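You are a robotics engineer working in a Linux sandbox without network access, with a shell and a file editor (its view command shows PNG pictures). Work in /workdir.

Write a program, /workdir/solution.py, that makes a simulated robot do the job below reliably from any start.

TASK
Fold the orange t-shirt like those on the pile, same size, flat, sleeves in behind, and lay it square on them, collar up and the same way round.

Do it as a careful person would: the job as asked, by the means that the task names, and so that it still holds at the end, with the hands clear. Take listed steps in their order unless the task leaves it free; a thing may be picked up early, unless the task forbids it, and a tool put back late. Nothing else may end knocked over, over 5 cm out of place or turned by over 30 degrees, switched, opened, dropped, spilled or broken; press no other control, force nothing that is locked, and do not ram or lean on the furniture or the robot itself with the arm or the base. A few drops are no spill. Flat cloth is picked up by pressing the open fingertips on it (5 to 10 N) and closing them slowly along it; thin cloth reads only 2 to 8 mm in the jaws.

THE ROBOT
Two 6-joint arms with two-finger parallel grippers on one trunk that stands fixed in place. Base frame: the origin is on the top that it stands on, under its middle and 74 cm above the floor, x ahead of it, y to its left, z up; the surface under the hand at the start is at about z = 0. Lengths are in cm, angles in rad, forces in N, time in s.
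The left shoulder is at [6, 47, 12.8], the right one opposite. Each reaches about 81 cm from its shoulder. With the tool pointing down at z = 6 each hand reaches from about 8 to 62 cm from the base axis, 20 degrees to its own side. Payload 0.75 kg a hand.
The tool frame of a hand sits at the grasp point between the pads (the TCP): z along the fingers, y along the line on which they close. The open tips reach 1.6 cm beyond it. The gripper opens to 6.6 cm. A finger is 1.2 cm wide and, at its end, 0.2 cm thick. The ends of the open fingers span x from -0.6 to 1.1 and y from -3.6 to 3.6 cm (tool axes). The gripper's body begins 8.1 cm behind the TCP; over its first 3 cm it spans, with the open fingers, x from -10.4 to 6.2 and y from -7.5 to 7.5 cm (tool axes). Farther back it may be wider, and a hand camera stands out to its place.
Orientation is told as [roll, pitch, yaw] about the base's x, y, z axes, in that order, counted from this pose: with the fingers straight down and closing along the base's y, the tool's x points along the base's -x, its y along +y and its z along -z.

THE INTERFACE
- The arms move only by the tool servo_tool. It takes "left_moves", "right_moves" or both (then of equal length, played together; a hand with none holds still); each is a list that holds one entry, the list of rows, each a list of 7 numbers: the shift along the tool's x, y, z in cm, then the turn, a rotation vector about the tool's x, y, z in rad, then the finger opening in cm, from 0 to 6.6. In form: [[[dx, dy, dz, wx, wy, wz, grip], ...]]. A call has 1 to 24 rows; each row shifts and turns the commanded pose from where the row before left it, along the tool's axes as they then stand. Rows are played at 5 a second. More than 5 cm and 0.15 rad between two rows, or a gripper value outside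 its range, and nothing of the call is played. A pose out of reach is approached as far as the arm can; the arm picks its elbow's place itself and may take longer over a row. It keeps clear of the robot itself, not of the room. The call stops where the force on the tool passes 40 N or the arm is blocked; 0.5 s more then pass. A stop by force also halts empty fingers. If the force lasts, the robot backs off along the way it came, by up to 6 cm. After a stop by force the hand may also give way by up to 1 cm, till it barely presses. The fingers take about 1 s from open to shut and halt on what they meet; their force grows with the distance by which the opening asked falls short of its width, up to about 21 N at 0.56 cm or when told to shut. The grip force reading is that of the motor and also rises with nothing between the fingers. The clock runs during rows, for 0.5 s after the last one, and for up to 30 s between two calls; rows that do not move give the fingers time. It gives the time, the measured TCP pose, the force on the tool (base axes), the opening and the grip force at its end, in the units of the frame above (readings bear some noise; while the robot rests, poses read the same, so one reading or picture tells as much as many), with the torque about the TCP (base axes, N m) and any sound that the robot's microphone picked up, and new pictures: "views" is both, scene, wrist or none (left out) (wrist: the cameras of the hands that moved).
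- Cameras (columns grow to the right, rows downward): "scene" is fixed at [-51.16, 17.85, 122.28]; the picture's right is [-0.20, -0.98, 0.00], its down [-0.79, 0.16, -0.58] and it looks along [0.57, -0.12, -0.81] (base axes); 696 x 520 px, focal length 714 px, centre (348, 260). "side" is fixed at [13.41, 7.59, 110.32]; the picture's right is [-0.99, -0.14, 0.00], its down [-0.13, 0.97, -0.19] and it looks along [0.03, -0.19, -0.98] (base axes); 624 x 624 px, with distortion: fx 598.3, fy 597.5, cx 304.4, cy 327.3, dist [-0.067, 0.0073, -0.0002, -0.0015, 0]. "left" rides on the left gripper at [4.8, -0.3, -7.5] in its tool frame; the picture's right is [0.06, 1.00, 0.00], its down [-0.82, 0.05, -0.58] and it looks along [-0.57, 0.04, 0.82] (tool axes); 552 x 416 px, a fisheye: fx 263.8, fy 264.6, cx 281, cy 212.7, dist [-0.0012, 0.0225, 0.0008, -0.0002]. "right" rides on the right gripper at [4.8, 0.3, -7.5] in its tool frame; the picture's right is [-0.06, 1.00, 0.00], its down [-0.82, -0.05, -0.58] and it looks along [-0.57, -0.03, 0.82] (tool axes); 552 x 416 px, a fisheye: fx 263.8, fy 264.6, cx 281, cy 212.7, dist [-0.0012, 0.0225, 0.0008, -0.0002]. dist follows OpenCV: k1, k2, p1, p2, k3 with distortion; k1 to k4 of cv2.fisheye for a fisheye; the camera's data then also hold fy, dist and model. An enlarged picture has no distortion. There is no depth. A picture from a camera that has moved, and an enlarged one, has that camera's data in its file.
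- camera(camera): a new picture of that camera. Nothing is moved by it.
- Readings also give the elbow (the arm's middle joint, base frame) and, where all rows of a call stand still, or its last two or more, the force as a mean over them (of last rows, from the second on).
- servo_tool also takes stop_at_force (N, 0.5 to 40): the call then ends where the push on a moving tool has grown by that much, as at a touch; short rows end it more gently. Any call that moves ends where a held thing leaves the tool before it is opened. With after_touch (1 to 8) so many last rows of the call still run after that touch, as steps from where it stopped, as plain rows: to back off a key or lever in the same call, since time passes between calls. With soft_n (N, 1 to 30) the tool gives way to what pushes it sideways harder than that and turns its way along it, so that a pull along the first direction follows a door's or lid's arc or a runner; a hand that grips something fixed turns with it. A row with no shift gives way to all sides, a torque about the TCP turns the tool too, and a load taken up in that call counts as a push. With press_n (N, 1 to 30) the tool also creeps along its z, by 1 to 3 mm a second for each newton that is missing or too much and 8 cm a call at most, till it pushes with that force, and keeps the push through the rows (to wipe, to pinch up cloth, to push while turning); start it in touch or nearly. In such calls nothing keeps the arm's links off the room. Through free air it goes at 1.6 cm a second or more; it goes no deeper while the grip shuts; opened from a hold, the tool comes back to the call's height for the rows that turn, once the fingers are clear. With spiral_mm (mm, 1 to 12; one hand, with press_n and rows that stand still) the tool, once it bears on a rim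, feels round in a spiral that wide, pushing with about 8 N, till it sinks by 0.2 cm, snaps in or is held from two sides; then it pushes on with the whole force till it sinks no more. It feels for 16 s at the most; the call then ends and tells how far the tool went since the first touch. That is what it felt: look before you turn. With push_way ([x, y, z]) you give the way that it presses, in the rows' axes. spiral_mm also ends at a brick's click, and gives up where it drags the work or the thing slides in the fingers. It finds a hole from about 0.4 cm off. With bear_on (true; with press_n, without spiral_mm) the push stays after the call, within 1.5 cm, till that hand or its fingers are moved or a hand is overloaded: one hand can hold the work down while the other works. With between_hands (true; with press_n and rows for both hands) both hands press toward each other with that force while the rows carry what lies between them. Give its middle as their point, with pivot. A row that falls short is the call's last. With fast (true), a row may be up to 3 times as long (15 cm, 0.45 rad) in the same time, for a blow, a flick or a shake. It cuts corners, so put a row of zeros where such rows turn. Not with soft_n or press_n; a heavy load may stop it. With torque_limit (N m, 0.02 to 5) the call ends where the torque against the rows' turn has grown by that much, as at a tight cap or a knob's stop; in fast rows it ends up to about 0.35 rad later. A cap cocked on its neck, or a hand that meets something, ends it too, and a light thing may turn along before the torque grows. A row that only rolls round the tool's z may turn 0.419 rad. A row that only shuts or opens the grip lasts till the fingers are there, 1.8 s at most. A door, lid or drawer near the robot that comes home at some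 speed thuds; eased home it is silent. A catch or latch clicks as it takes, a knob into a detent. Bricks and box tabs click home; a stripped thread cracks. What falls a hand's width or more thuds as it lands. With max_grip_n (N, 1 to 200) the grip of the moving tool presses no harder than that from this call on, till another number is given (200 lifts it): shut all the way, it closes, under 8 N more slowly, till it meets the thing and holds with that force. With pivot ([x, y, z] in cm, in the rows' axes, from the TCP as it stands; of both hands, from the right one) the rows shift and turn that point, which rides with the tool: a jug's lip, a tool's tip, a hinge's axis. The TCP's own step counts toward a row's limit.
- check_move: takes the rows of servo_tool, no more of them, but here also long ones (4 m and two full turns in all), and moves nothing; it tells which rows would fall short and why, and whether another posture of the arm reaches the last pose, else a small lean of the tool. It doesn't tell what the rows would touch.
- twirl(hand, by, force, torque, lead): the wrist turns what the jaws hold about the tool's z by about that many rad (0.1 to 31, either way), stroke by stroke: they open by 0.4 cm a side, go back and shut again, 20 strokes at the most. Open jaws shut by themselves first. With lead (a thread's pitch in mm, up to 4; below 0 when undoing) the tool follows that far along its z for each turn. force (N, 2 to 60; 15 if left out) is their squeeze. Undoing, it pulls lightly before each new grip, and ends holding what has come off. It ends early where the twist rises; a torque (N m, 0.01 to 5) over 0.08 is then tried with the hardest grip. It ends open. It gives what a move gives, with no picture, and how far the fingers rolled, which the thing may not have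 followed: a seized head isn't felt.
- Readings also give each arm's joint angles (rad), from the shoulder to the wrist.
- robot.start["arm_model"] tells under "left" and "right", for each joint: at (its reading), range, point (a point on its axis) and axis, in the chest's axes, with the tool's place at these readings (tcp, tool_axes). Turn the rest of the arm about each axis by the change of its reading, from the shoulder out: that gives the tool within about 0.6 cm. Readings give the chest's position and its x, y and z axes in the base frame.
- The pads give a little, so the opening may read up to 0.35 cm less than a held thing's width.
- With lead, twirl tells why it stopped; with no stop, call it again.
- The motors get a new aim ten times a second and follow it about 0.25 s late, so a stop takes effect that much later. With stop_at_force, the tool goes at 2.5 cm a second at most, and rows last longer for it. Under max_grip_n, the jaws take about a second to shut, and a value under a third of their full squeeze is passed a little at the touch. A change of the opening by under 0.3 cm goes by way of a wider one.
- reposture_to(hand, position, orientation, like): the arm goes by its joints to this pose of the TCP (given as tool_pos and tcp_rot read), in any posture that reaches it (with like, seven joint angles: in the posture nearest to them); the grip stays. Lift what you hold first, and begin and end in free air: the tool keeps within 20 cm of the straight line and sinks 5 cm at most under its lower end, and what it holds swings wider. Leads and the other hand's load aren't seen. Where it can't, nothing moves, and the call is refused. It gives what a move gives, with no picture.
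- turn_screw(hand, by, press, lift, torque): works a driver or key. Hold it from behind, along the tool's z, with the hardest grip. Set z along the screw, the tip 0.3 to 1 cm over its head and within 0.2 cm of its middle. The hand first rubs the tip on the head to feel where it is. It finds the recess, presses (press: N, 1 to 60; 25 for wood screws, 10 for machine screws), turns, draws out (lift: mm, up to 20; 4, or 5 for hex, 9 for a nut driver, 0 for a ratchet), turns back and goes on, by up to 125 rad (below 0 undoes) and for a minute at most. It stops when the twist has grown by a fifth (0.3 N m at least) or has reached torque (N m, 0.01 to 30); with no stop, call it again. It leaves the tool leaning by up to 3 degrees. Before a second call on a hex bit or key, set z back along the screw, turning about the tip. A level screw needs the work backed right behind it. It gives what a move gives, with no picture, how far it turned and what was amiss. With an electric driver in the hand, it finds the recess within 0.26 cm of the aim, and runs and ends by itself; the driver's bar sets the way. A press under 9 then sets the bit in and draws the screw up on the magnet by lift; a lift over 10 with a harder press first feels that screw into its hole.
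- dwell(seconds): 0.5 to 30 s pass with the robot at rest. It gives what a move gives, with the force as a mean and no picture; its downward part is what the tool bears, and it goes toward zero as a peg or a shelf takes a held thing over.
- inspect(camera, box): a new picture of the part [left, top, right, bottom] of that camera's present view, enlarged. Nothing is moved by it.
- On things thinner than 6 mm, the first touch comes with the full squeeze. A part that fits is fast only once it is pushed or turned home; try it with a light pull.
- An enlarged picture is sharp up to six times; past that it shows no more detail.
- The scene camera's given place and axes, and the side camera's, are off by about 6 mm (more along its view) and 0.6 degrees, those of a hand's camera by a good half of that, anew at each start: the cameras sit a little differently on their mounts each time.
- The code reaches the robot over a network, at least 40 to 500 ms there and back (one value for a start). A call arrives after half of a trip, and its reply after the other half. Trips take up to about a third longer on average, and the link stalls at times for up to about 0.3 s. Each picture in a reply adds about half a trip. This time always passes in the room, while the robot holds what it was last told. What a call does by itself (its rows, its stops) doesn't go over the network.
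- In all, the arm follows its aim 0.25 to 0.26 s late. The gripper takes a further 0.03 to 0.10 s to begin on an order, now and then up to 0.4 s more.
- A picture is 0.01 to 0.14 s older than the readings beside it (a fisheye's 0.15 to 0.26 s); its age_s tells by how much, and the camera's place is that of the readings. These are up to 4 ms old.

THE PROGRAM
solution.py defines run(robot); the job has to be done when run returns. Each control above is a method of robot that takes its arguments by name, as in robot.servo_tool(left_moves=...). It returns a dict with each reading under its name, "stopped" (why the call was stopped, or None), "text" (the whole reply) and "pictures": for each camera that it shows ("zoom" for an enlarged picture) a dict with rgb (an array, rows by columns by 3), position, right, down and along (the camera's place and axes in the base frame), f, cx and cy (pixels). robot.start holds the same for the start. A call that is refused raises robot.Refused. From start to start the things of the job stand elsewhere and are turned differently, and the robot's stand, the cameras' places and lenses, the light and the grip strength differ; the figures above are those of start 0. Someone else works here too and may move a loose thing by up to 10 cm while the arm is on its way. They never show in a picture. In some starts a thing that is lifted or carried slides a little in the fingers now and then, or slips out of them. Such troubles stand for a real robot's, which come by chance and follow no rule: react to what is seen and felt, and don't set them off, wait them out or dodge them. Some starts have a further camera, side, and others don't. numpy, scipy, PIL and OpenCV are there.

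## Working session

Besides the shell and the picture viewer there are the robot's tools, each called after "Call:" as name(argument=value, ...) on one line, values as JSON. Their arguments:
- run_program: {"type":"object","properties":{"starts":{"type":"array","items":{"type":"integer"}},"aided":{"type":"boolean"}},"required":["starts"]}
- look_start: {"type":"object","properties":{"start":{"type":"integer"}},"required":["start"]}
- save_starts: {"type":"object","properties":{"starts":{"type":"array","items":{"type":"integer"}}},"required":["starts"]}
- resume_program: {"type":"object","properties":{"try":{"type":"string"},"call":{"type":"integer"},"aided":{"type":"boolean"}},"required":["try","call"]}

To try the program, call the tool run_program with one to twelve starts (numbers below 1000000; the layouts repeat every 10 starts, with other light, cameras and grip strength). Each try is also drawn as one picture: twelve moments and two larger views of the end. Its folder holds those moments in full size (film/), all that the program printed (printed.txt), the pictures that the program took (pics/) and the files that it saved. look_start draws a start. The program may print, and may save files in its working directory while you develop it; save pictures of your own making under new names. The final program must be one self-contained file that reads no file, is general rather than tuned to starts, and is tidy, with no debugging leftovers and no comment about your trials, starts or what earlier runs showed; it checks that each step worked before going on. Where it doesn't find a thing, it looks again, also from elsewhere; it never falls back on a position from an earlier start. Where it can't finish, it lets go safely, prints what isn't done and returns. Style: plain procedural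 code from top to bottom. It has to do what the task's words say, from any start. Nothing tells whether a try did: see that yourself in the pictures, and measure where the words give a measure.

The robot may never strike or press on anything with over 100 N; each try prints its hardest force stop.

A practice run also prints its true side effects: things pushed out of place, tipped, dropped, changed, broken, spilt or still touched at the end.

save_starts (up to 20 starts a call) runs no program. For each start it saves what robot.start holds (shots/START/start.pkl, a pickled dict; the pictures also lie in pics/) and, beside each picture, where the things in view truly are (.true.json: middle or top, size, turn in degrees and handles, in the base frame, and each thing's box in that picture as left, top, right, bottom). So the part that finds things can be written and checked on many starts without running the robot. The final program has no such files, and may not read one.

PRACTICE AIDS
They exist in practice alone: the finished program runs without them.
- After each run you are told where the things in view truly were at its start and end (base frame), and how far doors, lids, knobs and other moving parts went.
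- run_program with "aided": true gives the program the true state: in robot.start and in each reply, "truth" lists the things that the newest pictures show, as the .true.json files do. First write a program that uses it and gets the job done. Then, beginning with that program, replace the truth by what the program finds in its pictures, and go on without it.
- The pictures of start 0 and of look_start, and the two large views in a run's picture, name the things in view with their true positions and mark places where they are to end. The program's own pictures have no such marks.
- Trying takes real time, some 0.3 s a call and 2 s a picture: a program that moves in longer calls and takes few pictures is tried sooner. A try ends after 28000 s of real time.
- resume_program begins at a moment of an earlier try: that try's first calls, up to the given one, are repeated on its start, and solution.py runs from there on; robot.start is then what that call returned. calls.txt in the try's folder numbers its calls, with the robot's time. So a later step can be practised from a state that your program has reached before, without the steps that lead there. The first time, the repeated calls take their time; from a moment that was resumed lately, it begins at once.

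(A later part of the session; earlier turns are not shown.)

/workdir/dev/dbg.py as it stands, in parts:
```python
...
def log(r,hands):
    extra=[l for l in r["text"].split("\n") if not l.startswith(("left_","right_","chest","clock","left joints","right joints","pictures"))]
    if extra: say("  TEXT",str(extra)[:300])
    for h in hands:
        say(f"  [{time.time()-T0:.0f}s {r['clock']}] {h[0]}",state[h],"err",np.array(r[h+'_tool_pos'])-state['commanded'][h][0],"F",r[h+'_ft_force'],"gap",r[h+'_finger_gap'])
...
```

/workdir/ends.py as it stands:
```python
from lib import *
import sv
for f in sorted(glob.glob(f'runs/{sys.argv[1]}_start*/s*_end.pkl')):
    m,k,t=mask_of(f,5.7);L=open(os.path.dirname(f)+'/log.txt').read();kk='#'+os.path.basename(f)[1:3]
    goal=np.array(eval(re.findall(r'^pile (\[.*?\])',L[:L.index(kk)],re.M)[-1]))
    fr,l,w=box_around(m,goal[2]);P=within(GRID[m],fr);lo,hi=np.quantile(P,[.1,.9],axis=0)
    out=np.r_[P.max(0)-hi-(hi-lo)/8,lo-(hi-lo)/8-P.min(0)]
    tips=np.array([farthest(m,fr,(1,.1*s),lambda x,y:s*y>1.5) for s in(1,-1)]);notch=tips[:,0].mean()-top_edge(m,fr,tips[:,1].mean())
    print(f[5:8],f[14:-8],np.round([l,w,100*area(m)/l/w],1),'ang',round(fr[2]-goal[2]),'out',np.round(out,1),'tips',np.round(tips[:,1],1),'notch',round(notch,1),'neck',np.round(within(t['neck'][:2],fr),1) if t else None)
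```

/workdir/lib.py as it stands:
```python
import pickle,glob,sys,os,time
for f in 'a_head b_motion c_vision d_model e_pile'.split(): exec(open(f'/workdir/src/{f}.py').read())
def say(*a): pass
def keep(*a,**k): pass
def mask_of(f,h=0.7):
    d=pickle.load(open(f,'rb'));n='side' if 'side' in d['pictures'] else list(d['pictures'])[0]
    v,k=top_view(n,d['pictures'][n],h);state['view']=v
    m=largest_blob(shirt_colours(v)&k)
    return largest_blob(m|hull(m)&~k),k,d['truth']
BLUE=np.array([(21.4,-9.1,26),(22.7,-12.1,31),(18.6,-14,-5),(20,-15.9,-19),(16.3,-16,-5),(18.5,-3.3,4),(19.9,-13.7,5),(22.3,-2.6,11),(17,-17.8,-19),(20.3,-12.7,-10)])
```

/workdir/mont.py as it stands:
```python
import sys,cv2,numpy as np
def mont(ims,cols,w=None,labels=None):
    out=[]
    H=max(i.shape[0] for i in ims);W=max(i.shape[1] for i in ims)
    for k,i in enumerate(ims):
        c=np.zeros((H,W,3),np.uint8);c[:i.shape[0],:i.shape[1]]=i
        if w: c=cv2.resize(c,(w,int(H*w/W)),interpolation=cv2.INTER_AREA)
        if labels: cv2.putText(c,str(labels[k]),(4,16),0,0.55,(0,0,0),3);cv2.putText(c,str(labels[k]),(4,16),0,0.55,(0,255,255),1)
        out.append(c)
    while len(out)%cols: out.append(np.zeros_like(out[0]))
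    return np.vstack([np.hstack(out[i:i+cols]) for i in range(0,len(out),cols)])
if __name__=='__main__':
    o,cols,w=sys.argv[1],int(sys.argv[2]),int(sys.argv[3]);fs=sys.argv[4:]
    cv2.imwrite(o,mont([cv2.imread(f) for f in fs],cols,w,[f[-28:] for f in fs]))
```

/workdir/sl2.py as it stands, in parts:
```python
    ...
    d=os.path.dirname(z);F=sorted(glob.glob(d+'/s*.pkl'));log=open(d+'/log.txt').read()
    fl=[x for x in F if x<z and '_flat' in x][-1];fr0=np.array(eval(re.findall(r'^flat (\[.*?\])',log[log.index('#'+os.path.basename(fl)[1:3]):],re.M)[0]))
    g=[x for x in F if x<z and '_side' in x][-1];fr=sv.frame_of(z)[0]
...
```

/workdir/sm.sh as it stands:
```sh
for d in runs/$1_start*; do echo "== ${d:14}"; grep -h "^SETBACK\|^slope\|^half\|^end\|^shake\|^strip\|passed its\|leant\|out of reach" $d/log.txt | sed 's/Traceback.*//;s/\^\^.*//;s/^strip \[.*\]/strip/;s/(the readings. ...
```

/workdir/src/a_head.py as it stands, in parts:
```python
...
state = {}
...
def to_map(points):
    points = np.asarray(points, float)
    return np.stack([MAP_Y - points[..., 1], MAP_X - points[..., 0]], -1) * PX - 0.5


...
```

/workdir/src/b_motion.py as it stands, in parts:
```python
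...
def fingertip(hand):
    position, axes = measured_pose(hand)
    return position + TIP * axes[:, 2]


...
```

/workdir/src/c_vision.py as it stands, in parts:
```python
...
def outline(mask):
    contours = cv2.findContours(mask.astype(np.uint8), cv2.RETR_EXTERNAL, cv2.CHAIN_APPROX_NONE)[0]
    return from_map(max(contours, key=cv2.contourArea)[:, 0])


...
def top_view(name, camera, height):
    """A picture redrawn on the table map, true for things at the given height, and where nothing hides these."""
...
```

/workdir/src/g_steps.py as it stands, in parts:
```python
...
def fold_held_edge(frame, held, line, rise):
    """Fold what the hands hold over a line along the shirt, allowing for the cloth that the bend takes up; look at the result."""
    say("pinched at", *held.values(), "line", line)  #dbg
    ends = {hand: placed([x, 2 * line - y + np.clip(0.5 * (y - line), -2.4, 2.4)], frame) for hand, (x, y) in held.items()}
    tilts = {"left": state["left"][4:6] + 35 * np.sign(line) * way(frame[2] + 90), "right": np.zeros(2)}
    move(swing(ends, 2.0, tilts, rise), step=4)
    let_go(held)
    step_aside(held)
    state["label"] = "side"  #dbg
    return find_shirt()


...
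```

Call:
run_program(starts=[130,131,132,133,114,125,126,127,128,129,123,137], aided=true)

```text
start 130: the program ran to its end; ended at 317 s after 123 calls; force stops 0; side effects: none; picture: runs/018_start130/film.png
truly, at the start (base frame, cm): orange t-shirt middle [11.1, 21.4, 2.6], its own corners (two of the hem, then the upper outer ends) [[12.9, 20.7, 0.1], [9.5, 26.5, 0.1], [7.3, 30.1, 0.5], [17.8, 14.1, 0.1]], the middle of its top edge [11.1, 32.9, 0.1], 24% lying open; wool dryer ball middle [51.4, -43.0, 3.3], turned -94.0 degrees; shirt basket middle [25.4, 72.0, 3.8], turned 0.0 degrees
truly, at the end (base frame, cm): orange t-shirt middle [21.7, -10.4, 4.9], its own corners (two of the hem, then the upper outer ends) [[22.9, -0.8, 5.1], [29.0, -12.7, 5.4], [28.9, -16.9, 0.1], [21.9, -4.8, 4.8]], the middle of its top edge [32.9, -4.7, 3.4], 36% lying open; shirt basket middle [25.4, 72.0, 3.8], turned 0.0 degrees; wool dryer ball middle [51.4, -43.0, 3.3], turned -94.0 degrees; wool dryer ball middle [50.4, 73.0, 3.3], turned -93.0 degrees; folded blue t-shirt middle [21.4, -9.1, 3.1], turned -64.0 degrees; folded teal t-shirt middle [22.1, -8.6, 1.0], turned -66.0 degrees
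Not done: the orange shirt does not lie neatly folded on the pile, because the fold came loose on the way to the pile.

start 131: the program ran to its end; ended at 255 s after 121 calls; force stops 1, the hardest at 51 N; side effects: none; picture: runs/018_start131/film.png
truly, at the start (base frame, cm): orange t-shirt middle [11.1, 21.4, 2.6], its own corners (two of the hem, then the upper outer ends) [[12.9, 20.7, 0.1], [9.5, 26.5, 0.1], [7.3, 30.1, 0.5], [17.8, 14.1, 0.1]], the middle of its top edge [11.1, 32.9, 0.1], 24% lying open; wool dryer ball middle [51.4, -43.0, 3.3], turned -94.0 degrees; shirt basket middle [25.4, 72.0, 3.8], turned 0.0 degrees; folded blue t-shirt middle [22.7, -12.1, 3.1], turned -59.0 degrees; wool dryer ball middle [50.4, 73.0, 3.3], turned -93.0 degrees; folded teal t-shirt middle [23.3, -11.6, 1.0], turned -62.0 degrees
truly, at the end (base frame, cm): orange t-shirt middle [22.0, -12.3, 5.5], its own corners (two of the hem, then the upper outer ends) [[24.0, -2.2, 5.1], [28.0, -13.8, 5.8], [22.5, -18.2, 5.7], [22.0, -7.3, 5.1]], the middle of its top edge [32.6, -7.2, 4.3], 29% lying open; shirt basket middle [25.4, 72.0, 3.8], turned 0.0 degrees; wool dryer ball middle [51.4, -43.0, 3.3], turned -94.0 degrees; folded blue t-shirt middle [22.7, -12.1, 3.1], turned -59.0 degrees; folded teal t-shirt middle [23.3, -11.6, 1.0], turned -62.0 degrees; wool dryer ball middle [50.4, 73.0, 3.3], turned -93.0 degrees
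Not done: the orange shirt does not lie neatly folded on the pile, because the fold came loose on the way to the pile.

start 132: the program ran to its end; ended at 232 s after 98 calls; force stops 0; side effects: none; picture: runs/018_start132/film.png
truly, at the start (base frame, cm): orange t-shirt middle [11.1, 21.4, 2.6], its own corners (two of the hem, then the upper outer ends) [[12.9, 20.7, 0.1], [9.5, 26.5, 0.1], [7.3, 30.1, 0.5], [17.8, 14.1, 0.1]], the middle of its top edge [11.1, 32.9, 0.1], 24% lying open; folded blue t-shirt middle [18.6, -14.0, 3.1], turned -95.0 degrees; folded teal t-shirt middle [19.6, -14.2, 1.0], turned -98.0 degrees
truly, at the end (base frame, cm): orange t-shirt middle [17.1, -15.0, 5.3], its own corners (two of the hem, then the upper outer ends) [[24.5, -10.7, 4.9], [24.2, -21.1, 4.7], [18.4, -24.2, 1.4], [20.3, -10.0, 5.1]], the middle of its top edge [27.9, -18.2, 4.6], 30% lying open; shirt basket middle [25.4, 72.0, 3.8], turned 0.0 degrees; wool dryer ball middle [51.4, -43.0, 3.3], turned -94.0 degrees; folded blue t-shirt middle [18.6, -14.0, 3.1], turned -95.0 degrees; folded teal t-shirt middle [19.6, -14.2, 1.0], turned -98.0 degrees; wool dryer ball middle [50.4, 73.0, 3.3], turned -93.0 degrees
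Not done: the orange shirt does not lie neatly folded on the pile, because the fold came loose on the way to the pile.

start 133: the program ran to its end; ended at 247 s after 104 calls; force stops 0; side effects: none; picture: runs/018_start133/film.png
truly, at the start (base frame, cm): orange t-shirt middle [11.1, 21.4, 2.6], its own corners (two of the hem, then the upper outer ends) [[12.9, 20.7, 0.1], [9.5, 26.5, 0.1], [7.3, 30.1, 0.5], [17.7, 14.1, 0.1]], the middle of its top edge [11.0, 32.9, 0.1], 24% lying open; folded blue t-shirt middle [20.0, -15.9, 3.1], turned -109.0 degrees; folded teal t-shirt middle [20.9, -15.7, 1.0], turned -111.0 degrees; shirt basket middle [25.4, 72.0, 3.8], turned 0.0 degrees; wool dryer ball middle [50.4, 73.0, 3.3], turned -93.0 degrees
truly, at the end (base frame, cm): orange t-shirt middle [19.7, -14.7, 5.6], its own corners (two of the hem, then the upper outer ends) [[27.8, -15.3, 5.2], [24.2, -22.5, 5.6], [21.1, -22.5, 5.7], [22.0, -11.5, 5.1]], the middle of its top edge [30.6, -17.1, 4.4], 29% lying open; shirt basket middle [25.4, 72.0, 3.8], turned 0.0 degrees; wool dryer ball middle [51.4, -43.0, 3.3], turned -94.0 degrees; folded blue t-shirt middle [20.0, -15.9, 3.1], turned -109.0 degrees; folded teal t-shirt middle [20.9, -15.7, 1.0], turned -111.0 degrees; wool dryer ball middle [50.4, 73.0, 3.3], turned -93.0 degrees
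The orange shirt lies folded on the pile.

start 114: the program ran to its end; ended at 221 s after 101 calls; force stops 0; side effects: none; picture: runs/018_start114/film.png
truly, at the start (base frame, cm): orange t-shirt middle [11.1, 21.4, 2.6], its own corners (two of the hem, then the upper outer ends) [[12.9, 20.7, 0.1], [9.5, 26.5, 0.1], [7.3, 30.1, 0.5], [17.8, 14.1, 0.1]], the middle of its top edge [11.1, 32.9, 0.1], 24% lying open; wool dryer ball middle [51.4, -43.0, 3.3], turned -94.0 degrees; folded blue t-shirt middle [16.3, -16.0, 3.1], turned -95.0 degrees; folded teal t-shirt middle [17.3, -16.2, 1.0], turned -98.0 degrees
truly, at the end (base frame, cm): orange t-shirt middle [15.4, -15.1, 5.6], its own corners (two of the hem, then the upper outer ends) [[22.6, -9.8, 4.9], [22.9, -18.0, 4.9], [18.2, -14.8, 4.7], [15.0, -8.3, 5.4]], the middle of its top edge [27.0, -15.2, 4.3], 29% lying open; shirt basket middle [25.4, 72.0, 3.8], turned 0.0 degrees; wool dryer ball middle [51.4, -43.0, 3.3], turned -94.0 degrees; folded blue t-shirt middle [16.3, -16.0, 3.1], turned -95.0 degrees; folded teal t-shirt middle [17.3, -16.2, 1.0], turned -98.0 degrees; wool dryer ball middle [50.4, 73.0, 3.3], turned -93.0 degrees
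The orange shirt lies folded on the pile.

start 125: the program ran to its end; ended at 223 s after 105 calls; force stops 0; side effects: none; picture: runs/018_start125/film.png
truly, at the start (base frame, cm): orange t-shirt middle [11.1, 21.4, 2.6], its own corners (two of the hem, then the upper outer ends) [[12.9, 20.7, 0.1], [9.5, 26.5, 0.1], [7.3, 30.1, 0.5], [17.8, 14.1, 0.1]], the middle of its top edge [11.1, 32.9, 0.1], 24% lying open; wool dryer ball middle [51.4, -43.0, 3.3], turned -94.0 degrees; shirt basket middle [25.4, 72.0, 3.8], turned 0.0 degrees; wool dryer ball middle [50.4, 73.0, 3.3], turned -93.0 degrees
truly, at the end (base frame, cm): orange t-shirt middle [17.0, -3.6, 5.4], its own corners (two of the hem, then the upper outer ends) [[24.7, 1.4, 4.9], [24.9, -9.7, 5.3], [17.1, -5.6, 4.6], [19.5, -1.7, 4.9]], the middle of its top edge [28.3, -3.1, 4.3], 29% lying open; shirt basket middle [25.4, 72.0, 3.8], turned 0.0 degrees; wool dryer ball middle [51.4, -43.0, 3.3], turned -94.0 degrees; wool dryer ball middle [50.4, 73.0, 3.3], turned -93.0 degrees; folded blue t-shirt middle [18.8, -3.5, 3.1], turned -85.0 degrees; folded teal t-shirt middle [20.0, -2.8, 1.0], turned -88.0 degrees
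The orange shirt lies folded on the pile.

start 126: the program ran to its end; ended at 229 s after 108 calls; force stops 0; side effects: none; picture: runs/018_start126/film.png
truly, at the start (base frame, cm): orange t-shirt middle [11.1, 21.4, 2.6], its own corners (two of the hem, then the upper outer ends) [[12.9, 20.7, 0.1], [9.5, 26.5, 0.1], [7.3, 30.1, 0.5], [17.8, 14.1, 0.1]], the middle of its top edge [11.1, 32.9, 0.1], 24% lying open; wool dryer ball middle [51.4, -43.0, 3.3], turned -94.0 degrees; folded blue t-shirt middle [19.9, -13.7, 3.1], turned -85.0 degrees; folded teal t-shirt middle [21.2, -12.9, 1.0], turned -88.0 degrees
truly, at the end (base frame, cm): orange t-shirt middle [18.4, -13.3, 5.6], its own corners (two of the hem, then the upper outer ends) [[26.0, -5.7, 5.5], [26.9, -18.3, 5.3], [18.6, -14.3, 4.6], [15.2, -3.8, 6.2]], the middle of its top edge [29.7, -14.2, 4.3], 28% lying open; shirt basket middle [25.4, 72.0, 3.8], turned 0.0 degrees; wool dryer ball middle [51.4, -43.0, 3.3], turned -94.0 degrees; folded blue t-shirt middle [19.9, -13.6, 3.1], turned -85.0 degrees; folded teal t-shirt middle [21.2, -12.9, 1.0], turned -88.0 degrees; wool dryer ball middle [50.4, 73.0, 3.3], turned -93.0 degrees
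The orange shirt lies folded on the pile.

start 127: the program ran to its end; ended at 225 s after 106 calls; force stops 0; side effects: none; picture: runs/018_start127/film.png
truly, at the start (base frame, cm): orange t-shirt middle [11.1, 21.4, 2.6], its own corners (two of the hem, then the upper outer ends) [[12.9, 20.7, 0.1], [9.5, 26.5, 0.1], [7.3, 30.1, 0.5], [17.8, 14.1, 0.1]], the middle of its top edge [11.1, 32.9, 0.1], 24% lying open; wool dryer ball middle [51.4, -43.0, 3.3], turned -94.0 degrees
truly, at the end (base frame, cm): orange t-shirt middle [20.7, -4.5, 5.5], its own corners (two of the hem, then the upper outer ends) [[27.1, 0.5, 5.7], [28.7, -6.2, 5.5], [21.7, -10.3, 5.1], [19.9, -0.5, 5.1]], the middle of its top edge [31.2, -2.7, 4.3], 28% lying open; shirt basket middle [25.4, 72.0, 3.8], turned 0.0 degrees; wool dryer ball middle [51.4, -43.0, 3.3], turned -94.0 degrees; wool dryer ball middle [50.4, 73.0, 3.3], turned -93.0 degrees; folded blue t-shirt middle [22.5, -3.0, 3.1], turned -79.0 degrees
The orange shirt lies folded on the pile.

start 128: the program ran to its end; ended at 213 s after 102 calls; force stops 0; side effects: none; picture: runs/018_start128/film.png
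truly, at the start (base frame, cm): orange t-shirt middle [11.1, 21.4, 2.6], its own corners (two of the hem, then the upper outer ends) [[12.9, 20.7, 0.1], [9.5, 26.5, 0.1], [7.3, 30.1, 0.5], [17.8, 14.1, 0.1]], the middle of its top edge [11.1, 32.9, 0.1], 24% lying open; wool dryer ball middle [51.4, -43.0, 3.3], turned -94.0 degrees; wool dryer ball middle [50.4, 73.0, 3.3], turned -93.0 degrees; folded blue t-shirt middle [17.0, -17.8, 3.1], turned -109.0 degrees; shirt basket middle [25.4, 72.0, 3.8], turned 0.0 degrees; folded teal t-shirt middle [17.9, -17.6, 1.0], turned -111.0 degrees
truly, at the end (base frame, cm): orange t-shirt middle [16.1, -17.2, 5.6], its own corners (two of the hem, then the upper outer ends) [[23.8, -17.5, 5.8], [22.1, -20.1, 6.4], [17.6, -23.9, 5.1], [20.3, -15.7, 4.9]], the middle of its top edge [26.2, -19.9, 4.3], 29% lying open; shirt basket middle [25.4, 72.0, 3.8], turned 0.0 degrees; wool dryer ball middle [51.4, -43.0, 3.3], turned -94.0 degrees; folded blue t-shirt middle [17.0, -17.8, 3.1], turned -109.0 degrees; folded teal t-shirt middle [17.9, -17.6, 1.0], turned -111.0 degrees; wool dryer ball middle [50.4, 73.0, 3.3], turned -93.0 degrees
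The orange shirt lies folded on the pile.

start 129: the program ran to its end; ended at 242 s after 96 calls; force stops 0; side effects: none; picture: runs/018_start129/film.png
truly, at the start (base frame, cm): orange t-shirt middle [11.1, 21.4, 2.6], its own corners (two of the hem, then the upper outer ends) [[12.9, 20.7, 0.1], [9.5, 26.5, 0.1], [7.3, 30.1, 0.5], [17.8, 14.1, 0.1]], the middle of its top edge [11.1, 32.9, 0.1], 24% lying open; wool dryer ball middle [51.4, -43.0, 3.3], turned -94.0 degrees; shirt basket middle [25.4, 72.0, 3.8], turned 0.0 degrees; folded blue t-shirt middle [20.3, -12.7, 3.1], turned -100.0 degrees; folded teal t-shirt middle [21.3, -12.9, 1.0], turned -103.0 degrees; wool dryer ball middle [50.4, 73.0, 3.3], turned -93.0 degrees
truly, at the end (base frame, cm): orange t-shirt middle [19.5, -12.5, 5.6], its own corners (two of the hem, then the upper outer ends) [[28.8, -10.3, 5.7], [28.7, -21.3, 4.5], [19.1, -14.4, 4.6], [20.7, -8.7, 4.9]], the middle of its top edge [29.2, -14.8, 4.5], 27% lying open; shirt basket middle [25.4, 72.0, 3.8], turned 0.0 degrees; wool dryer ball middle [51.4, -43.0, 3.3], turned -94.0 degrees; folded blue t-shirt middle [20.3, -12.7, 3.1], turned -100.0 degrees; folded teal t-shirt middle [21.3, -12.9, 1.0], turned -103.0 degrees; wool dryer ball middle [50.4, 73.0, 3.3], turned -93.0 degrees
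The orange shirt lies folded on the pile.

start 123: the program ran to its end; ended at 208 s after 94 calls; force stops 0; side effects: none; picture: runs/018_start123/film.png
truly, at the start (base frame, cm): orange t-shirt middle [11.1, 21.4, 2.6], its own corners (two of the hem, then the upper outer ends) [[12.9, 20.7, 0.1], [9.5, 26.5, 0.1], [7.3, 30.1, 0.5], [17.8, 14.1, 0.1]], the middle of its top edge [11.1, 32.9, 0.1], 24% lying open; wool dryer ball middle [51.4, -43.0, 3.3], turned -94.0 degrees; folded blue t-shirt middle [20.0, -15.9, 3.1], turned -109.0 degrees; folded teal t-shirt middle [20.9, -15.7, 1.0], turned -111.0 degrees
truly, at the end (base frame, cm): orange t-shirt middle [19.7, -14.7, 5.7], its own corners (two of the hem, then the upper outer ends) [[29.7, -12.8, 5.8], [24.1, -22.8, 4.6], [22.7, -15.0, 5.6], [18.0, -7.8, 5.4]], the middle of its top edge [30.5, -16.7, 4.3], 27% lying open; shirt basket middle [25.4, 72.0, 3.8], turned 0.0 degrees; wool dryer ball middle [51.4, -43.0, 3.3], turned -94.0 degrees; folded blue t-shirt middle [19.9, -15.9, 3.1], turned -109.0 degrees; folded teal t-shirt middle [20.9, -15.7, 1.0], turned -111.0 degrees; wool dryer ball middle [50.4, 73.0, 3.3], turned -93.0 degrees
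The orange shirt lies folded on the pile.

start 137: the program ran to its end; ended at 201 s after 100 calls; force stops 0; side effects: none; picture: runs/018_start137/film.png
truly, at the start (base frame, cm): orange t-shirt middle [11.1, 21.4, 2.6], its own corners (two of the hem, then the upper outer ends) [[12.9, 20.7, 0.1], [9.5, 26.5, 0.1], [7.3, 30.1, 0.5], [17.8, 14.1, 0.1]], the middle of its top edge [11.1, 32.9, 0.1], 24% lying open; wool dryer ball middle [51.4, -43.0, 3.3], turned -94.0 degrees; shirt basket middle [25.4, 72.0, 3.8], turned 0.0 degrees; wool dryer ball middle [50.4, 73.0, 3.3], turned -93.0 degrees
truly, at the end (base frame, cm): orange t-shirt middle [21.2, -3.1, 5.5], its own corners (two of the hem, then the upper outer ends) [[26.5, 0.7, 4.7], [30.7, -12.4, 4.8], [24.2, -4.0, 5.6], [22.5, 2.9, 5.9]], the middle of its top edge [31.7, -0.3, 4.4], 29% lying open; shirt basket middle [25.4, 72.0, 3.8], turned 0.0 degrees; wool dryer ball middle [51.4, -43.0, 3.3], turned -94.0 degrees; wool dryer ball middle [50.4, 73.0, 3.3], turned -93.0 degrees; folded blue t-shirt middle [22.3, -2.6, 3.1], turned -79.0 degrees
Not done: the orange shirt does not lie neatly folded on the pile, because the fold came loose on the way to the pile.
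```

```bash
cd /workdir && cp -r src old/src_018 && bash sm.sh 018 100 | sed "s/shake \['left'\] True;//"; python hv.py 018 >/dev/null;  BOX="(-16,16,-15,15)" OUT=v/c.png python3 sv.py 6 9 runs/018_start*/s*_zend.pkl; python ends.py 018 | grep -v held
```

```text
== 114
strip -0.6 0.6;slope -4.4;slope -5.4;slope -4.4;half [43.9, 3.7, -28.3] 22.4 19.8 fill 83.9;end [0.2, 0.5] 4.4 23.0 20.0 fill 88.8 edges [[0.8, 1.5], [0.1, -0.2]];
== 123
strip -1.4 0.0;slope -4.0;slope -5.0;slope 4.9;half [41.5, 3.9, -32.4] 21.7 19.5 fill 85.9;end [0.8, 0.6] 0.5 22.1 18.9 fill 90.2 edges [[0.7, 0.7], [-1.0, -0.5]];
== 125
strip -0.6 -0.2;slope 2.5;slope 2.9;slope 3.0;half [46.4, 13.3, -20.2] 23.3 20.3 fill 85.7;end [-0.4, 0.1] -2.4 23.1 19.9 fill 91.5 edges [[0.0, 0.7], [0.5, 0.5]];
== 126
strip 0.0 -0.0;slope 3.0;slope -1.2;slope 3.7;half [42.9, 9.4, -22.7] 21.9 19.8 fill 82.9;end [0.0, 0.5] 1.9 22.3 20.2 fill 90.4 edges [[-0.2, 1.2], [-0.1, 0.4]];
== 127
strip 1.3 0.9;slope 0.4;slope 3.1;slope 0.8;half [46.4, 12.6, -16.9] 22.1 20.4 fill 84.9;end [-0.8, -1.4] 4.4 22.5 19.9 fill 89.4 edges [[-0.8, -0.4], [0.9, 1.8]];
== 128
strip -2.0 -1.0;slope 0.2;slope -1.0;slope 2.5;half [42.7, 2.3, -35.8] 22.3 19.1 fill 87.2;end [0.1, -0.0] -4.6 22.0 20.8 fill 88.7 edges [[0.2, 0.6], [-0.2, 1.3]];
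== 129
strip -0.5 -0.3;slope 0.5;slope -1.0;slope -2.8;half [41.3, 7.9, -24.2] 21.6 19.6 fill 86.7;end [0.2, -0.3] 0.6 20.9 19.8 fill 93.2 edges [[-0.4, 0.3], [-0.9, 0.8]];
== 130
strip 0.3 0.7;slope 6.0;slope 1.8;slope 1.1;half [43.0, 10.7, -32.5] 21.7 24.1 fill 78.2;end [0.8, -2.6] -2.6 24.1 25.9 fill 79.0 edges [[2.0, 0.7], [-0.1, 6.3]];SETBACK the fold came loose on the way to the pile ;
== 131
strip -0.8 -0.2;  TEXT ['stops so far: 1, the hardest at 51 N', 'stopped in row 4 (left hand): the force on the tool;slope -1.4;slope 0.9;slope -4.1;half [44.2, 15.2, -10.7] 21.9 19.2 fill 84.8;end [0.8, 0.8] 0.8 23.4 20.6 fill 85.5 edges [[1.1, 1.7], [-0.6, 0.1]];SETBACK the fold came loose on the way to the pile ;
== 132
strip 0.8 0.8;slope -2.8;slope -3.0;slope -4.3;half [42.3, 4.6, -37.6] 23.2 22.5 fill 81.1;end [-0.5, -1.1] -5.1 23.0 22.6 fill 83.9 edges [[-0.2, 0.2], [0.4, 3.5]];SETBACK the fold came loose on the way to the pile ;
== 133
strip -0.9 -1.1;slope -3.3;slope -1.9;slope -0.8;half [42.0, 3.4, -32.2] 23.1 19.1 fill 86.1;end [0.2, 1.2] 0.0 22.5 20.8 fill 86.2 edges [[0.2, 2.1], [-0.1, -0.4]];
== 137
strip 0.3 0.7;slope -1.3;slope -1.6;slope 6.4;half [46.4, 13.7, -19.1] 21.9 20.3 fill 86.6;end [-0.1, -1.1] 3.5 22.2 21.8 fill 83.8 edges [[0.1, 0.8], [0.1, 2.4]];SETBACK the fold came loose on the way to the pile ;
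018 114/s31 [23.  20.  88.9] ang 4 out [1.1 0.3 0.9 0.9] tips [ 5.2 -5. ] notch 1.0 neck [10.8 -0.3]
018 123/s30 [22.1 18.9 90.2] ang 1 out [1.  0.4 0.5 0.5] tips [ 7.7 -3.2] notch 1.4 neck [9.4 1.1]
018 125/s33 [22.9 19.9 92.1] ang -2 out [1.1 0.4 0.4 0.3] tips [ 5.1 -5.3] notch 1.2 neck [ 9.2 -0.4]
018 126/s34 [22.3 20.2 90.4] ang 2 out [1.3 0.6 0.5 0.3] tips [ 3. -7.] notch 1.2 neck [ 9.  -1.5]
018 127/s33 [22.5 19.9 89.4] ang 4 out [1.1 0.4 0.6 0.5] tips [ 4.  -5.7] notch 1.2 neck [ 8.9 -1.4]
018 128/s32 [22.  20.8 88.7] ang -5 out [1.  0.6 0.4 0.8] tips [ 5.6 -3. ] notch 1.5 neck [9.9 1.3]
018 129/s30 [20.9 19.8 93.2] ang 1 out [0.8 0.3 0.2 0.4] tips [ 4.5 -5.6] notch 1.0 neck [8.9 0.1]
018 130/s36 [24.1 25.9 79. ] ang -3 out [1.3 1.  0.8 3.3] tips [ 8.7 -3.1] notch 1.1 neck [11.2  1.8]
018 131/s37 [23.4 20.7 85.5] ang 1 out [1.3 1.6 0.4 0.4] tips [ 2.8 -7.1] notch 1.3 neck [ 9.8 -2. ]
018 132/s31 [23.  22.6 83.8] ang -5 out [1.2 1.2 0.7 1.4] tips [ 3.4 -6.4] notch 0.8 neck [10.5 -1.6]
018 133/s33 [26.2 12.6 66.3] ang 31 out [ 1.7  2.4  2.6 -0.2] tips [ 1.5 -5.6] notch -3.0 neck [  9.4 -10.4]
018 137/s30 [22.2 21.8 83.9] ang 3 out [1.  0.7 0.6 1.9] tips [ 5.8 -4.5] notch 1.2 neck [10.1  1.3]
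```

View /workdir/v/c.png

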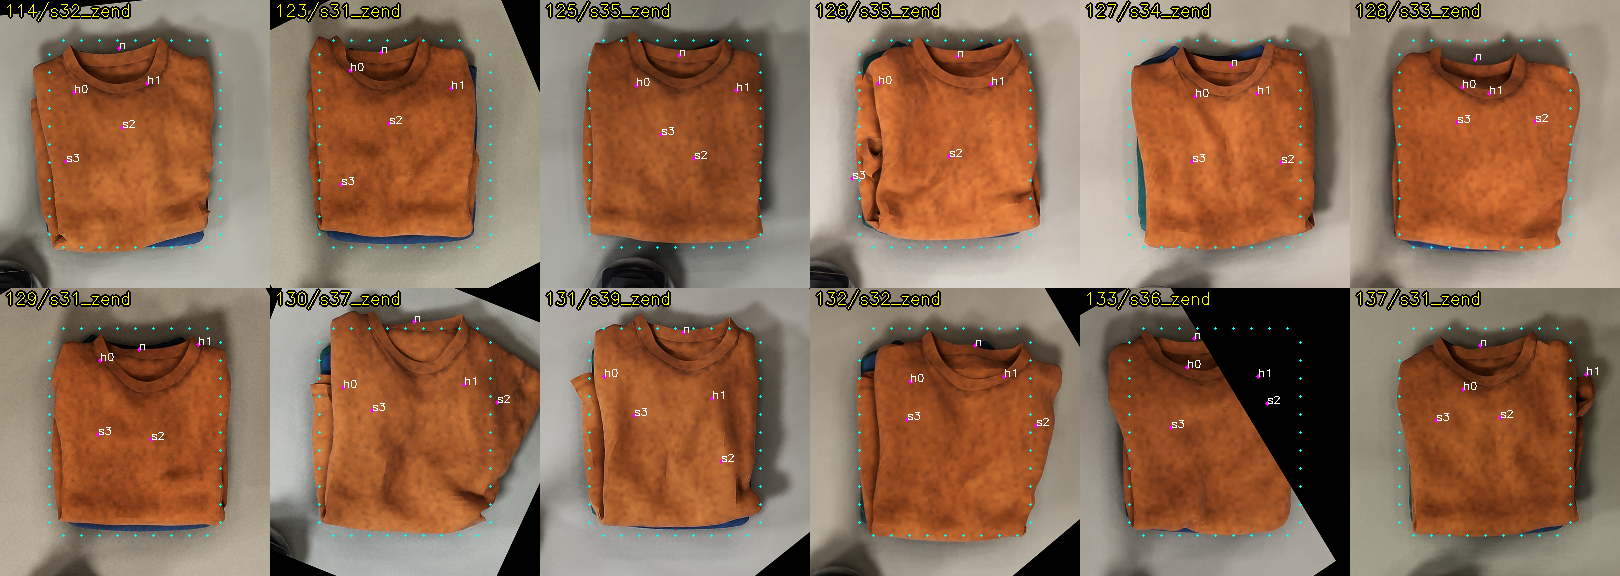

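View /workdir/v/a.png

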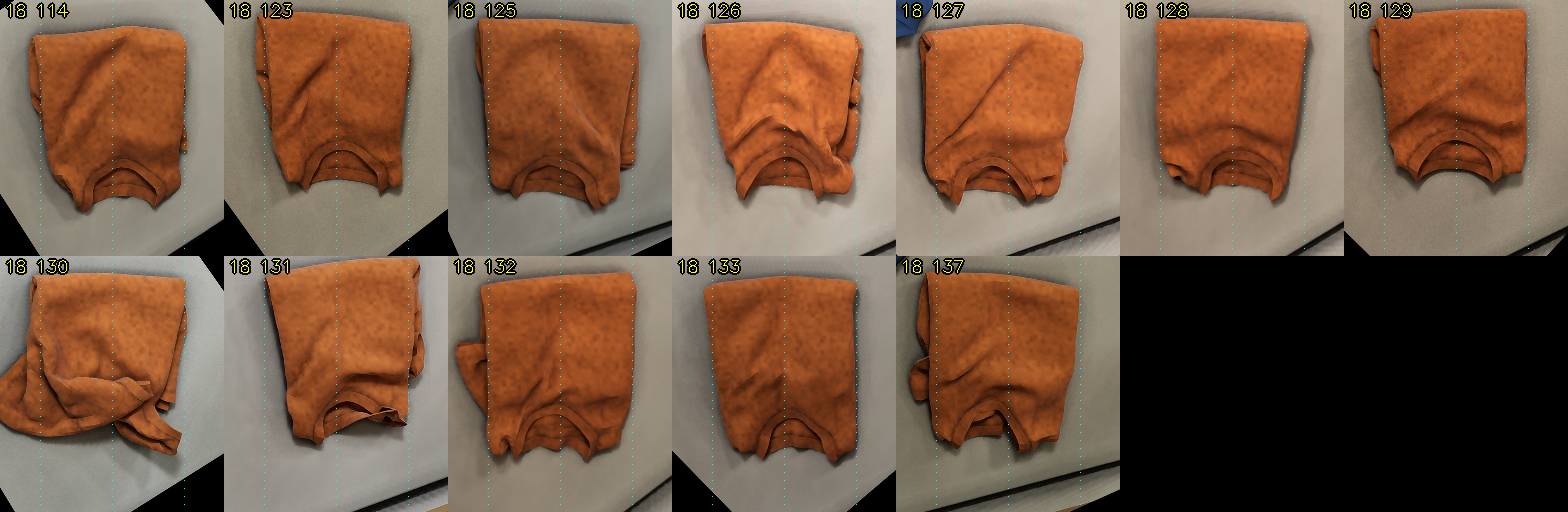

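```bash
cd /workdir && BOX="(-25,25,-13,13)" python3 sv.py 12 5.5 runs/018_start*/s*_zstrip.pkl; grep -B3 -A2 "TEXT.*passed its" runs/018_start131/log.txt | cut -c1-125; sed -n '/zstrip/,/zhalf/p' runs/018_start130/log.txt | grep -v "^#" | cut -c1-120 | tail -24; for d in runs/018_start*; do echo -n "${d:14} "; grep -h "^pinched at" $d/log.txt | sed 's/pinched at//;s/line//' | tr '\n' ';'; echo; done;
```

```text
shift right [0.2, -1.8] mismatch 3.0 of 119.5
  [1832s 182.4] l [16.7, 31.0, 0.4, 79.9, 0.0, 0.0, 6.6] err [0.5, -0.2, -0.1] F [-1.9, -0.4, 11.4] gap 6.6
  [1832s 182.4] r [12.7, 14.4, -0.3, 84.2, 3.5, 33.8, 6.6] err [0.9, 0.1, 0.4] F [-0.2, -12.1, 16.2] gap 6.6
  TEXT ['stops so far: 1, the hardest at 51 N', 'stopped in row 4 (left hand): the force on the tool passed its limit at 51 N
  [1849s 183.9] l [16.7, 31.0, -0.1, 79.9, 0.0, 0.0, 3.3] err [0.4, -0.3, 0.4] F [-0.4, 2.1, 3.9] gap 2.8
  [1849s 183.9] r [12.7, 14.4, -1.1, 84.2, 3.5, 33.8, 3.3] err [0.6, 0.4, 1.2] F [0.3, 1.6, 0.2] gap 3.3
  [2200s 233.4] r [14.1, 18.6, 4.9, 84.1, 3.8, 36.8, 6.6] err [0.2, -0.5, -1.5] F [-1.2, -7.8, 2.0] gap 6.4
shift left [0.0, -0.2] mismatch 1.1 of 116.6
shift right [0.8, -3.6] mismatch 8.0 of 119.0
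  [2208s 235.4] l [19.7, 33.4, 0.4, 90.6, 0.0, 0.0, 6.6] err [-0.0, -0.2, -0.0] F [-1.2, -1.6, 6.0] gap 6.6
  [2208s 235.4] r [13.8, 17.8, -0.4, 84.1, 3.8, 36.8, 6.6] err [0.5, 0.3, 0.4] F [-1.5, -1.6, 10.3] gap 6.4
  [2268s 242.9] l [19.7, 33.4, -0.1, 90.6, 0.0, 0.0, 0.0] err [0.8, -0.4, 0.3] F [1.6, 1.5, 14.3] gap 0.8
  [2268s 242.9] r [13.8, 17.8, -1.4, 84.1, 3.8, 36.8, 0.0] err [1.8, 0.6, 1.4] F [1.4, -6.2, 13.5] gap 0.2
pinched at [17.4, -6.3] [17.0, 6.2] crease -0.6
  [2282s 244.3] l [21.8, 32.2, 6.6, 90.6, 0.0, 0.0, 0.0] err [-0.4, 0.1, -0.8] F [-0.9, -1.4, -5.0] gap 0.6
  [2282s 244.3] r [16.0, 16.7, 6.5, 84.1, 4.0, 36.8, 0.0] err [0.0, -0.7, -3.1] F [-0.2, 1.9, -3.8] gap 0.2
  [2297s 246.4] l [35.9, 24.5, 12.9, 90.6, 0.0, 0.0, 0.0] err [-0.3, -0.3, -0.6] F [-5.4, 3.8, -2.8] gap 0.6
  [2297s 246.4] r [30.2, 9.6, 12.8, 84.1, 5.2, 37.1, 0.0] err [0.1, -0.3, -2.4] F [3.6, 6.9, -1.1] gap 0.2
slope 6.0
  [2313s 248.6] l [44.0, 20.1, 11.6, 90.6, 0.0, 0.0, 0.0] err [-0.4, 0.0, -0.4] F [-7.9, 5.4, -2.3] gap 0.6
  [2313s 248.6] r [38.4, 5.6, 11.5, 84.1, 5.9, 37.3, 0.0] err [0.0, -0.7, -0.9] F [-5.8, -7.6, -0.3] gap 0.2
slope 1.8
  [2331s 250.9] l [51.9, 15.7, 2.2, 90.6, 0.0, 0.0, 0.0] err [-0.5, -0.1, -0.5] F [-10.4, 7.3, 0.9] gap 0.6
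  [2331s 250.9] r [46.9, 1.3, 2.2, 84.1, 6.6, 37.4, 0.0] err [-0.3, -0.3, -0.2] F [-2.3, -1.5, 2.6] gap 0.2
  [2376s 258.4] l [51.9, 15.7, 12.0, 90.6, 0.0, 0.0, 3.5] err [-0.3, -0.2, -2.1] F [-0.9, -0.1, -3.9] gap 3.5
  [2376s 258.4] r [46.3, -2.0, 12.0, 84.1, 6.6, 37.4, 3.5] err [-0.6, -0.4, -2.4] F [1.1, 0.2, -5.7] gap 3.6
  [2382s 261.3] l [27.0, 54.0, 26.0, 18.4, 0.0, 0.0, 3.5] err [0.1, -0.1, -0.7] F [2.6, -0.4, -1.1] gap 3.5
  [2382s 261.3] r [30.0, -38.0, 26.0, 20.6, 0.0, 0.0, 3.5] err [-0.1, 0.3, -0.5] F [5.3, 1.4, 3.1] gap 3.6
slope 1.1
half [43.0, 10.7, -32.5] 21.7 24.1 fill 78.2
114  [6.1, 16.3] [-19.0, 16.4]  8.7; [6.3, -19.0]  -8.7; [-16.4, -13.4]  -7.0; [17.7, -7.0] [17.2, 5.4] crease -1.5;
123  [6.1, 15.1] [-18.7, 16.0]  8.7; [6.4, -18.9]  -8.6; [-16.3, -13.2]  -7.0; [17.8, -7.7] [16.5, 6.1] crease -1.2;
125  [5.8, 16.1] [-20.7, 16.7]  8.7; [6.1, -20.4]  -8.3; [-16.4, -9.8]  -7.0; [17.0, -7.3] [16.7, 6.5] crease -1.7;
126  [6.0, 16.4] [-19.4, 16.6]  8.8; [6.2, -17.7]  -8.7; [-16.6, -13.4]  -7.1; [17.5, -6.9] [17.4, 5.9] crease -1.2;
127  [5.8, 16.4] [-19.9, 17.6]  8.7; [-16.6, 9.1]  7.9; [5.9, -21.6]  -8.8; [-16.5, -11.6]  -7.0; [16.0, -7.1] [17.2, 6.8] crease -2.7;
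128  [5.7, 14.9] [-18.5, 17.3]  8.8; [6.3, -18.5]  -8.4; [-16.5, -13.7]  -7.1; [17.7, -6.8] [16.5, 5.7] crease -1.6;
129  [5.8, 15.9] [-18.1, 17.0]  8.6; [6.1, -19.6]  -8.4; [-16.2, -12.4]  -6.9; [16.9, -7.7] [16.9, 6.3] crease -1.4;
130  [6.0, 15.8] [-19.8, 16.8]  8.7; [6.3, -17.6]  -8.8; [-16.1, -13.1]  -7.0; [17.4, -6.3] [17.0, 6.2] crease -0.6;
131  [5.9, 15.1] [-18.9, 16.1]  8.8; [6.1, -19.0]  -8.8; [-16.4, -13.2]  -7.1; [19.5, -7.1] [17.9, 6.4] crease 0.6;
132  [6.0, 16.8] [-19.9, 17.7]  8.8; [6.8, -17.9]  -8.5; [-16.4, -14.4]  -7.1; [17.6, -6.7] [19.0, 5.9] crease -1.2;
133  [6.1, 17.8] [-19.3, 17.0]  8.9; [6.1, -19.8]  -8.5; [-16.2, -13.5]  -7.2; [17.2, -7.8] [17.2, 6.0] crease -1.4;
137  [5.8, 16.0] [-18.7, 17.4]  8.6; [6.0, -20.2]  -8.5; [-16.3, -10.5]  -6.9; [16.2, -7.4] [17.3, 7.0] crease -1.9;
```

View /workdir/v/a.png

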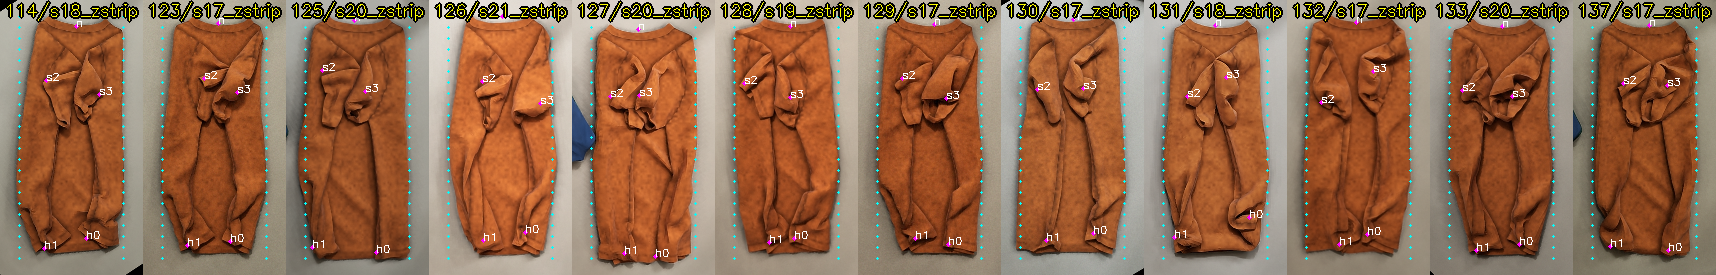

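```bash
cd /workdir && python ps.py '01[78]' | cut -c1-150; grep -h "^shift [lr]" runs/018_start130/log.txt | tail -12; ls runs/018_start130 | tr '\n' ' '; for d in runs/018_start*; do python - $d <<'E'
import sys,re
L=[l for l in open(sys.argv[1]+'/log.txt')];t=[(float(m.group(1)),i) for i,l in enumerate(L) for m in [re.match(r'  \[\S+ (\S+)\]',l)] if m]
g=sorted(((round(b[0]-a[0],1),a[0]) for a,b in zip(t,t[1:])),reverse=True)[:4];print(sys.argv[1][14:],g)
E
done
```

```text
start l 40 bad 0 F [ 9. 11. 12. 13. 16.] r 36.0
dragged l 11 bad 0 F [10. 11. 12. 12. 15.] r 49.0
dragged r 41 bad 0 F [ 8.  9. 10. 11. 15.] r 58.0
diag l 8 bad 0 F [10. 11. 12. 13. 18.] r 49.0
diag r 25 bad 0 F [ 8.  9. 10. 11. 12.] r 65.0
rect l 24 bad 0 F [ 9. 10. 11. 12. 14.] r 44.0
rect r 24 bad 0 F [10. 11. 13. 14. 14.] r 57.0
flat l 24 bad 0 F [12. 13. 15. 17. 18.] r 45.5
side l 56 bad 5 F [ 8. 10. 11. 14. 17.] r 51.0
zstrip l 26 bad 0 F [14. 16. 18. 22. 24.] r 20.0
zstrip r 26 bad 5 F [ 9. 11. 12. 13. 17.] r 64.0
zhalf l 18 bad 0 F [11. 12. 13. 14. 14.] r 42.0
zhalf r 18 bad 0 F [ 9.  9. 10. 11. 12.] r 59.0
-9 3 1 0
3 6 0 0
6 10 73 3
10 14 179 3
14 18 68 4
18 50 20 0
017/111 t=144.3 l side r=51 z0=-0.1 e0=0.6 F0=8.7 z=-0.3 e=0.7 F=8.1 g=0.0 open=4.0 next=None
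017/120 t=136.4 l side r=52 z0=-0.2 e0=0.7 F0=9.1 z=-0.2 e=0.8 F=8.9 g=0.3 open=4.0 next=0.0
018/126 t=134.0 l side r=51 z0=-0.1 e0=0.5 F0=12.4 z=-0.3 e=0.8 F=11.6 g=0.0 open=4.0 next=None
018/126 t=145.5 l side r=51 z0=-0.1 e0=0.6 F0=16.4 z=-0.4 e=0.9 F=12.9 g=0.0 open=4.7 next=None
018/128 t=129.7 l side r=59 z0=-0.3 e0=1.3 F0=14.3 z=0.3 e=0.7 F=7.9 g=0.0 open=4.0 next=None
018/130 t=178.8 r zstrip r=67 z0=-0.4 e0=0.3 F0=10.1 z=-1.0 e=0.8 F=14.8 g=0.0 open=5.8 next=None
018/130 t=200.8 r zstrip r=66 z0=-0.4 e0=0.2 F0=11.4 z=-1.3 e=1.0 F=15.7 g=0.0 open=6.5 next=None
018/130 t=223.0 r zstrip r=66 z0=-0.4 e0=0.4 F0=7.7 z=-1.3 e=1.2 F=13.0 g=0.0 open=6.6 next=None
018/131 t=152.2 r zstrip r=62 z0=-0.3 e0=0.4 F0=15.2 z=-0.8 e=0.8 F=17.5 g=0.0 open=5.8 next=None
018/131 t=171.1 r zstrip r=62 z0=-0.3 e0=0.4 F0=17.6 z=-1.0 e=1.1 F=16.9 g=0.0 open=6.5 next=None
shift left [-0.2, -0.4] mismatch 1.7 of 116.1
shift left [-0.2, -0.4] mismatch 0.6 of 117.9
shift left [0.0, -0.2] mismatch 1.1 of 114.7
shift right [0.8, -2.8] mismatch 4.5 of 120.5
shift left [0.0, -0.2] mismatch 0.9 of 114.7
shift right [1.0, -3.2] mismatch 4.4 of 119.9
shift left [0.0, -0.2] mismatch 1.3 of 115.5
shift right [1.0, -3.2] mismatch 5.0 of 122.3
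shift left [0.0, -0.2] mismatch 1.1 of 116.6
shift right [0.8, -3.6] mismatch 8.0 of 119.0
shift left [-0.2, 0.4] mismatch 1.3 of 123.7
shift right [-0.2, -2.4] mismatch 1.9 of 121.8
calls.txt film film.png log.txt pics printed.txt s00_pile.pkl s01_start.pkl s02_hover.pkl s03_dragged.pkl s04_hover.pkl s05_diag.pkl s06_hover.pkl s07_rect.pkl s08_follow.pkl s09_hover.pkl s10_flat.pkl s11_hover.pkl s12_side.pkl s13_hover.pkl s14_side.pkl s15_hover.pkl s16_side.pkl s17_zstrip.pkl s18_hover.pkl s19_more.pkl s20_hover.pkl s21_more.pkl s22_hover.pkl s23_more.pkl s24_hover.pkl s25_mid.pkl s26_mid.pkl s27_over.pkl s28_half.pkl s29_zhalf.pkl s30_hover.pkl s31_hang.pkl s32_follow.pkl s33_hang2.pkl s34_held_end.pkl s35_follow.pkl s36_end.pkl s37_zend.pkl solution.py 114 [(7.0, 157.9), (6.9, 183.5), (6.8, 51.8), (6.7, 78.5)]
123 [(11.1, 65.2), (7.5, 147.7), (6.9, 173.5), (6.8, 40.3)]
125 [(7.2, 80.9), (7.0, 39.1), (6.9, 163.3), (6.8, 143.7)]
126 [(11.2, 170.2), (7.1, 23.8), (6.8, 127.2), (6.8, 70.2)]
127 [(7.0, 169.3), (6.8, 134.2), (6.8, 116.4), (6.8, 67.9)]
128 [(7.0, 139.6), (6.8, 67.0), (6.7, 24.1), (5.6, 9.4)]
129 [(7.9, 31.9), (7.4, 86.4), (7.2, 176.5), (7.2, 8.3)]
130 [(7.5, 250.9), (7.5, 235.4), (7.5, 171.3), (7.4, 261.3)]
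131 [(7.2, 163.9), (7.0, 6.8), (6.8, 195.5), (6.8, 73.9)]
132 [(7.5, 30.5), (7.3, 106.4), (7.1, 75.3), (6.9, 164.0)]
133 [(11.3, 177.2), (7.3, 115.3), (7.1, 83.9), (7.1, 14.9)]
137 [(6.8, 111.0), (6.8, 41.8), (5.8, 76.0), (5.6, 10.7)]
```

```bash
cd /workdir && cat > ho.py <<'E'
from lib import *
from mont import mont
ims=[];Ls=[];hand=sys.argv[1]
for f in sys.argv[2:]:
    D=pickle.load(open(f,'rb'));state['reply']=D['reply'];p=D['spots'][hand][0]
    log=open(os.path.dirname(f)+'/log.txt').read();sh=np.array(eval(re.findall(r'^shift '+hand+r' (\[.*?\])',log[log.index('#'+os.path.basename(f)[1:3]):],re.M)[0]))
    v,free=top_view(hand,D['pictures'][hand],0.4);v=cv2.resize(v[...,::-1],None,fx=2,fy=2).copy()
    cv2.polylines(v,[(to_map(outline(D['mask'])+sh)*2).astype(np.int32)],True,(0,255,0),1)
    c=(to_map(p+sh)*2).astype(int);cv2.circle(v,c.tolist(),3,(255,0,0),-1);cv2.circle(v,(to_map(fingertip(hand))*2).astype(int).tolist(),3,(0,0,255),-1)
    ims+=[v[c[1]-130:c[1]+130,c[0]-130:c[0]+130],cv2.resize(D['pictures'][hand]['rgb'][...,::-1],(345,260))[:,42:302]];Ls+=[f[14:21]+str(sh),'']
cv2.imwrite('v/a.png',mont(ims,6,None,Ls))
E
python ho.py right runs/018_start130/s{18,24}_hover.pkl runs/018_start131/s19_hover.pkl runs/018_start129/s18_hover.pkl runs/018_start132/s18_hover.pkl runs/018_start125/s21_hover.pkl; grep -h -A4 "^shift right" runs/018_start1{29,32,25,23}/log.txt | grep " r \[1[0-9]\.[0-9], [12]" | cut -c1-120
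```

```text
  [1816s 176.5] r [11.0, 15.8, -0.3, 85.2, 2.8, 33.9, 5.8] err [0.2, 0.4, 1.4] F [-0.9, -10.2, 19.8] gap 5.8
  [1899s 183.7] r [11.0, 15.8, 0.2, 85.2, 2.8, 33.9, 0.0] err [1.5, 0.4, 1.0] F [1.5, -4.1, 13.0] gap 0.3
  [1648s 164.0] r [12.4, 20.4, -0.4, 84.4, 3.3, 33.8, 5.8] err [0.1, 0.6, 0.9] F [-0.4, 3.0, 10.4] gap 5.8
  [1780s 170.9] r [12.4, 20.4, -0.4, 84.4, 3.3, 33.8, 0.0] err [1.2, 0.5, 0.9] F [2.3, -5.8, 8.0] gap 0.4
  [1843s 163.3] r [12.5, 16.4, -0.3, 83.3, 3.9, 33.8, 5.8] err [0.3, 0.4, 1.1] F [-0.8, -1.3, 14.1] gap 5.8
  [1939s 170.2] r [12.5, 16.4, -0.1, 83.3, 3.9, 33.8, 0.0] err [1.7, 0.4, 1.0] F [2.9, 4.0, 12.2] gap 0.4
  [1500s 147.7] r [10.1, 14.8, -0.3, 84.6, 3.2, 33.9, 5.8] err [0.8, 0.6, 1.6] F [-0.8, -10.3, 17.1] gap 5.8
  [1573s 155.2] r [10.1, 14.8, 0.5, 84.6, 3.2, 33.9, 0.0] err [1.8, 0.5, 0.9] F [2.1, -0.7, 11.0] gap 0.4
```

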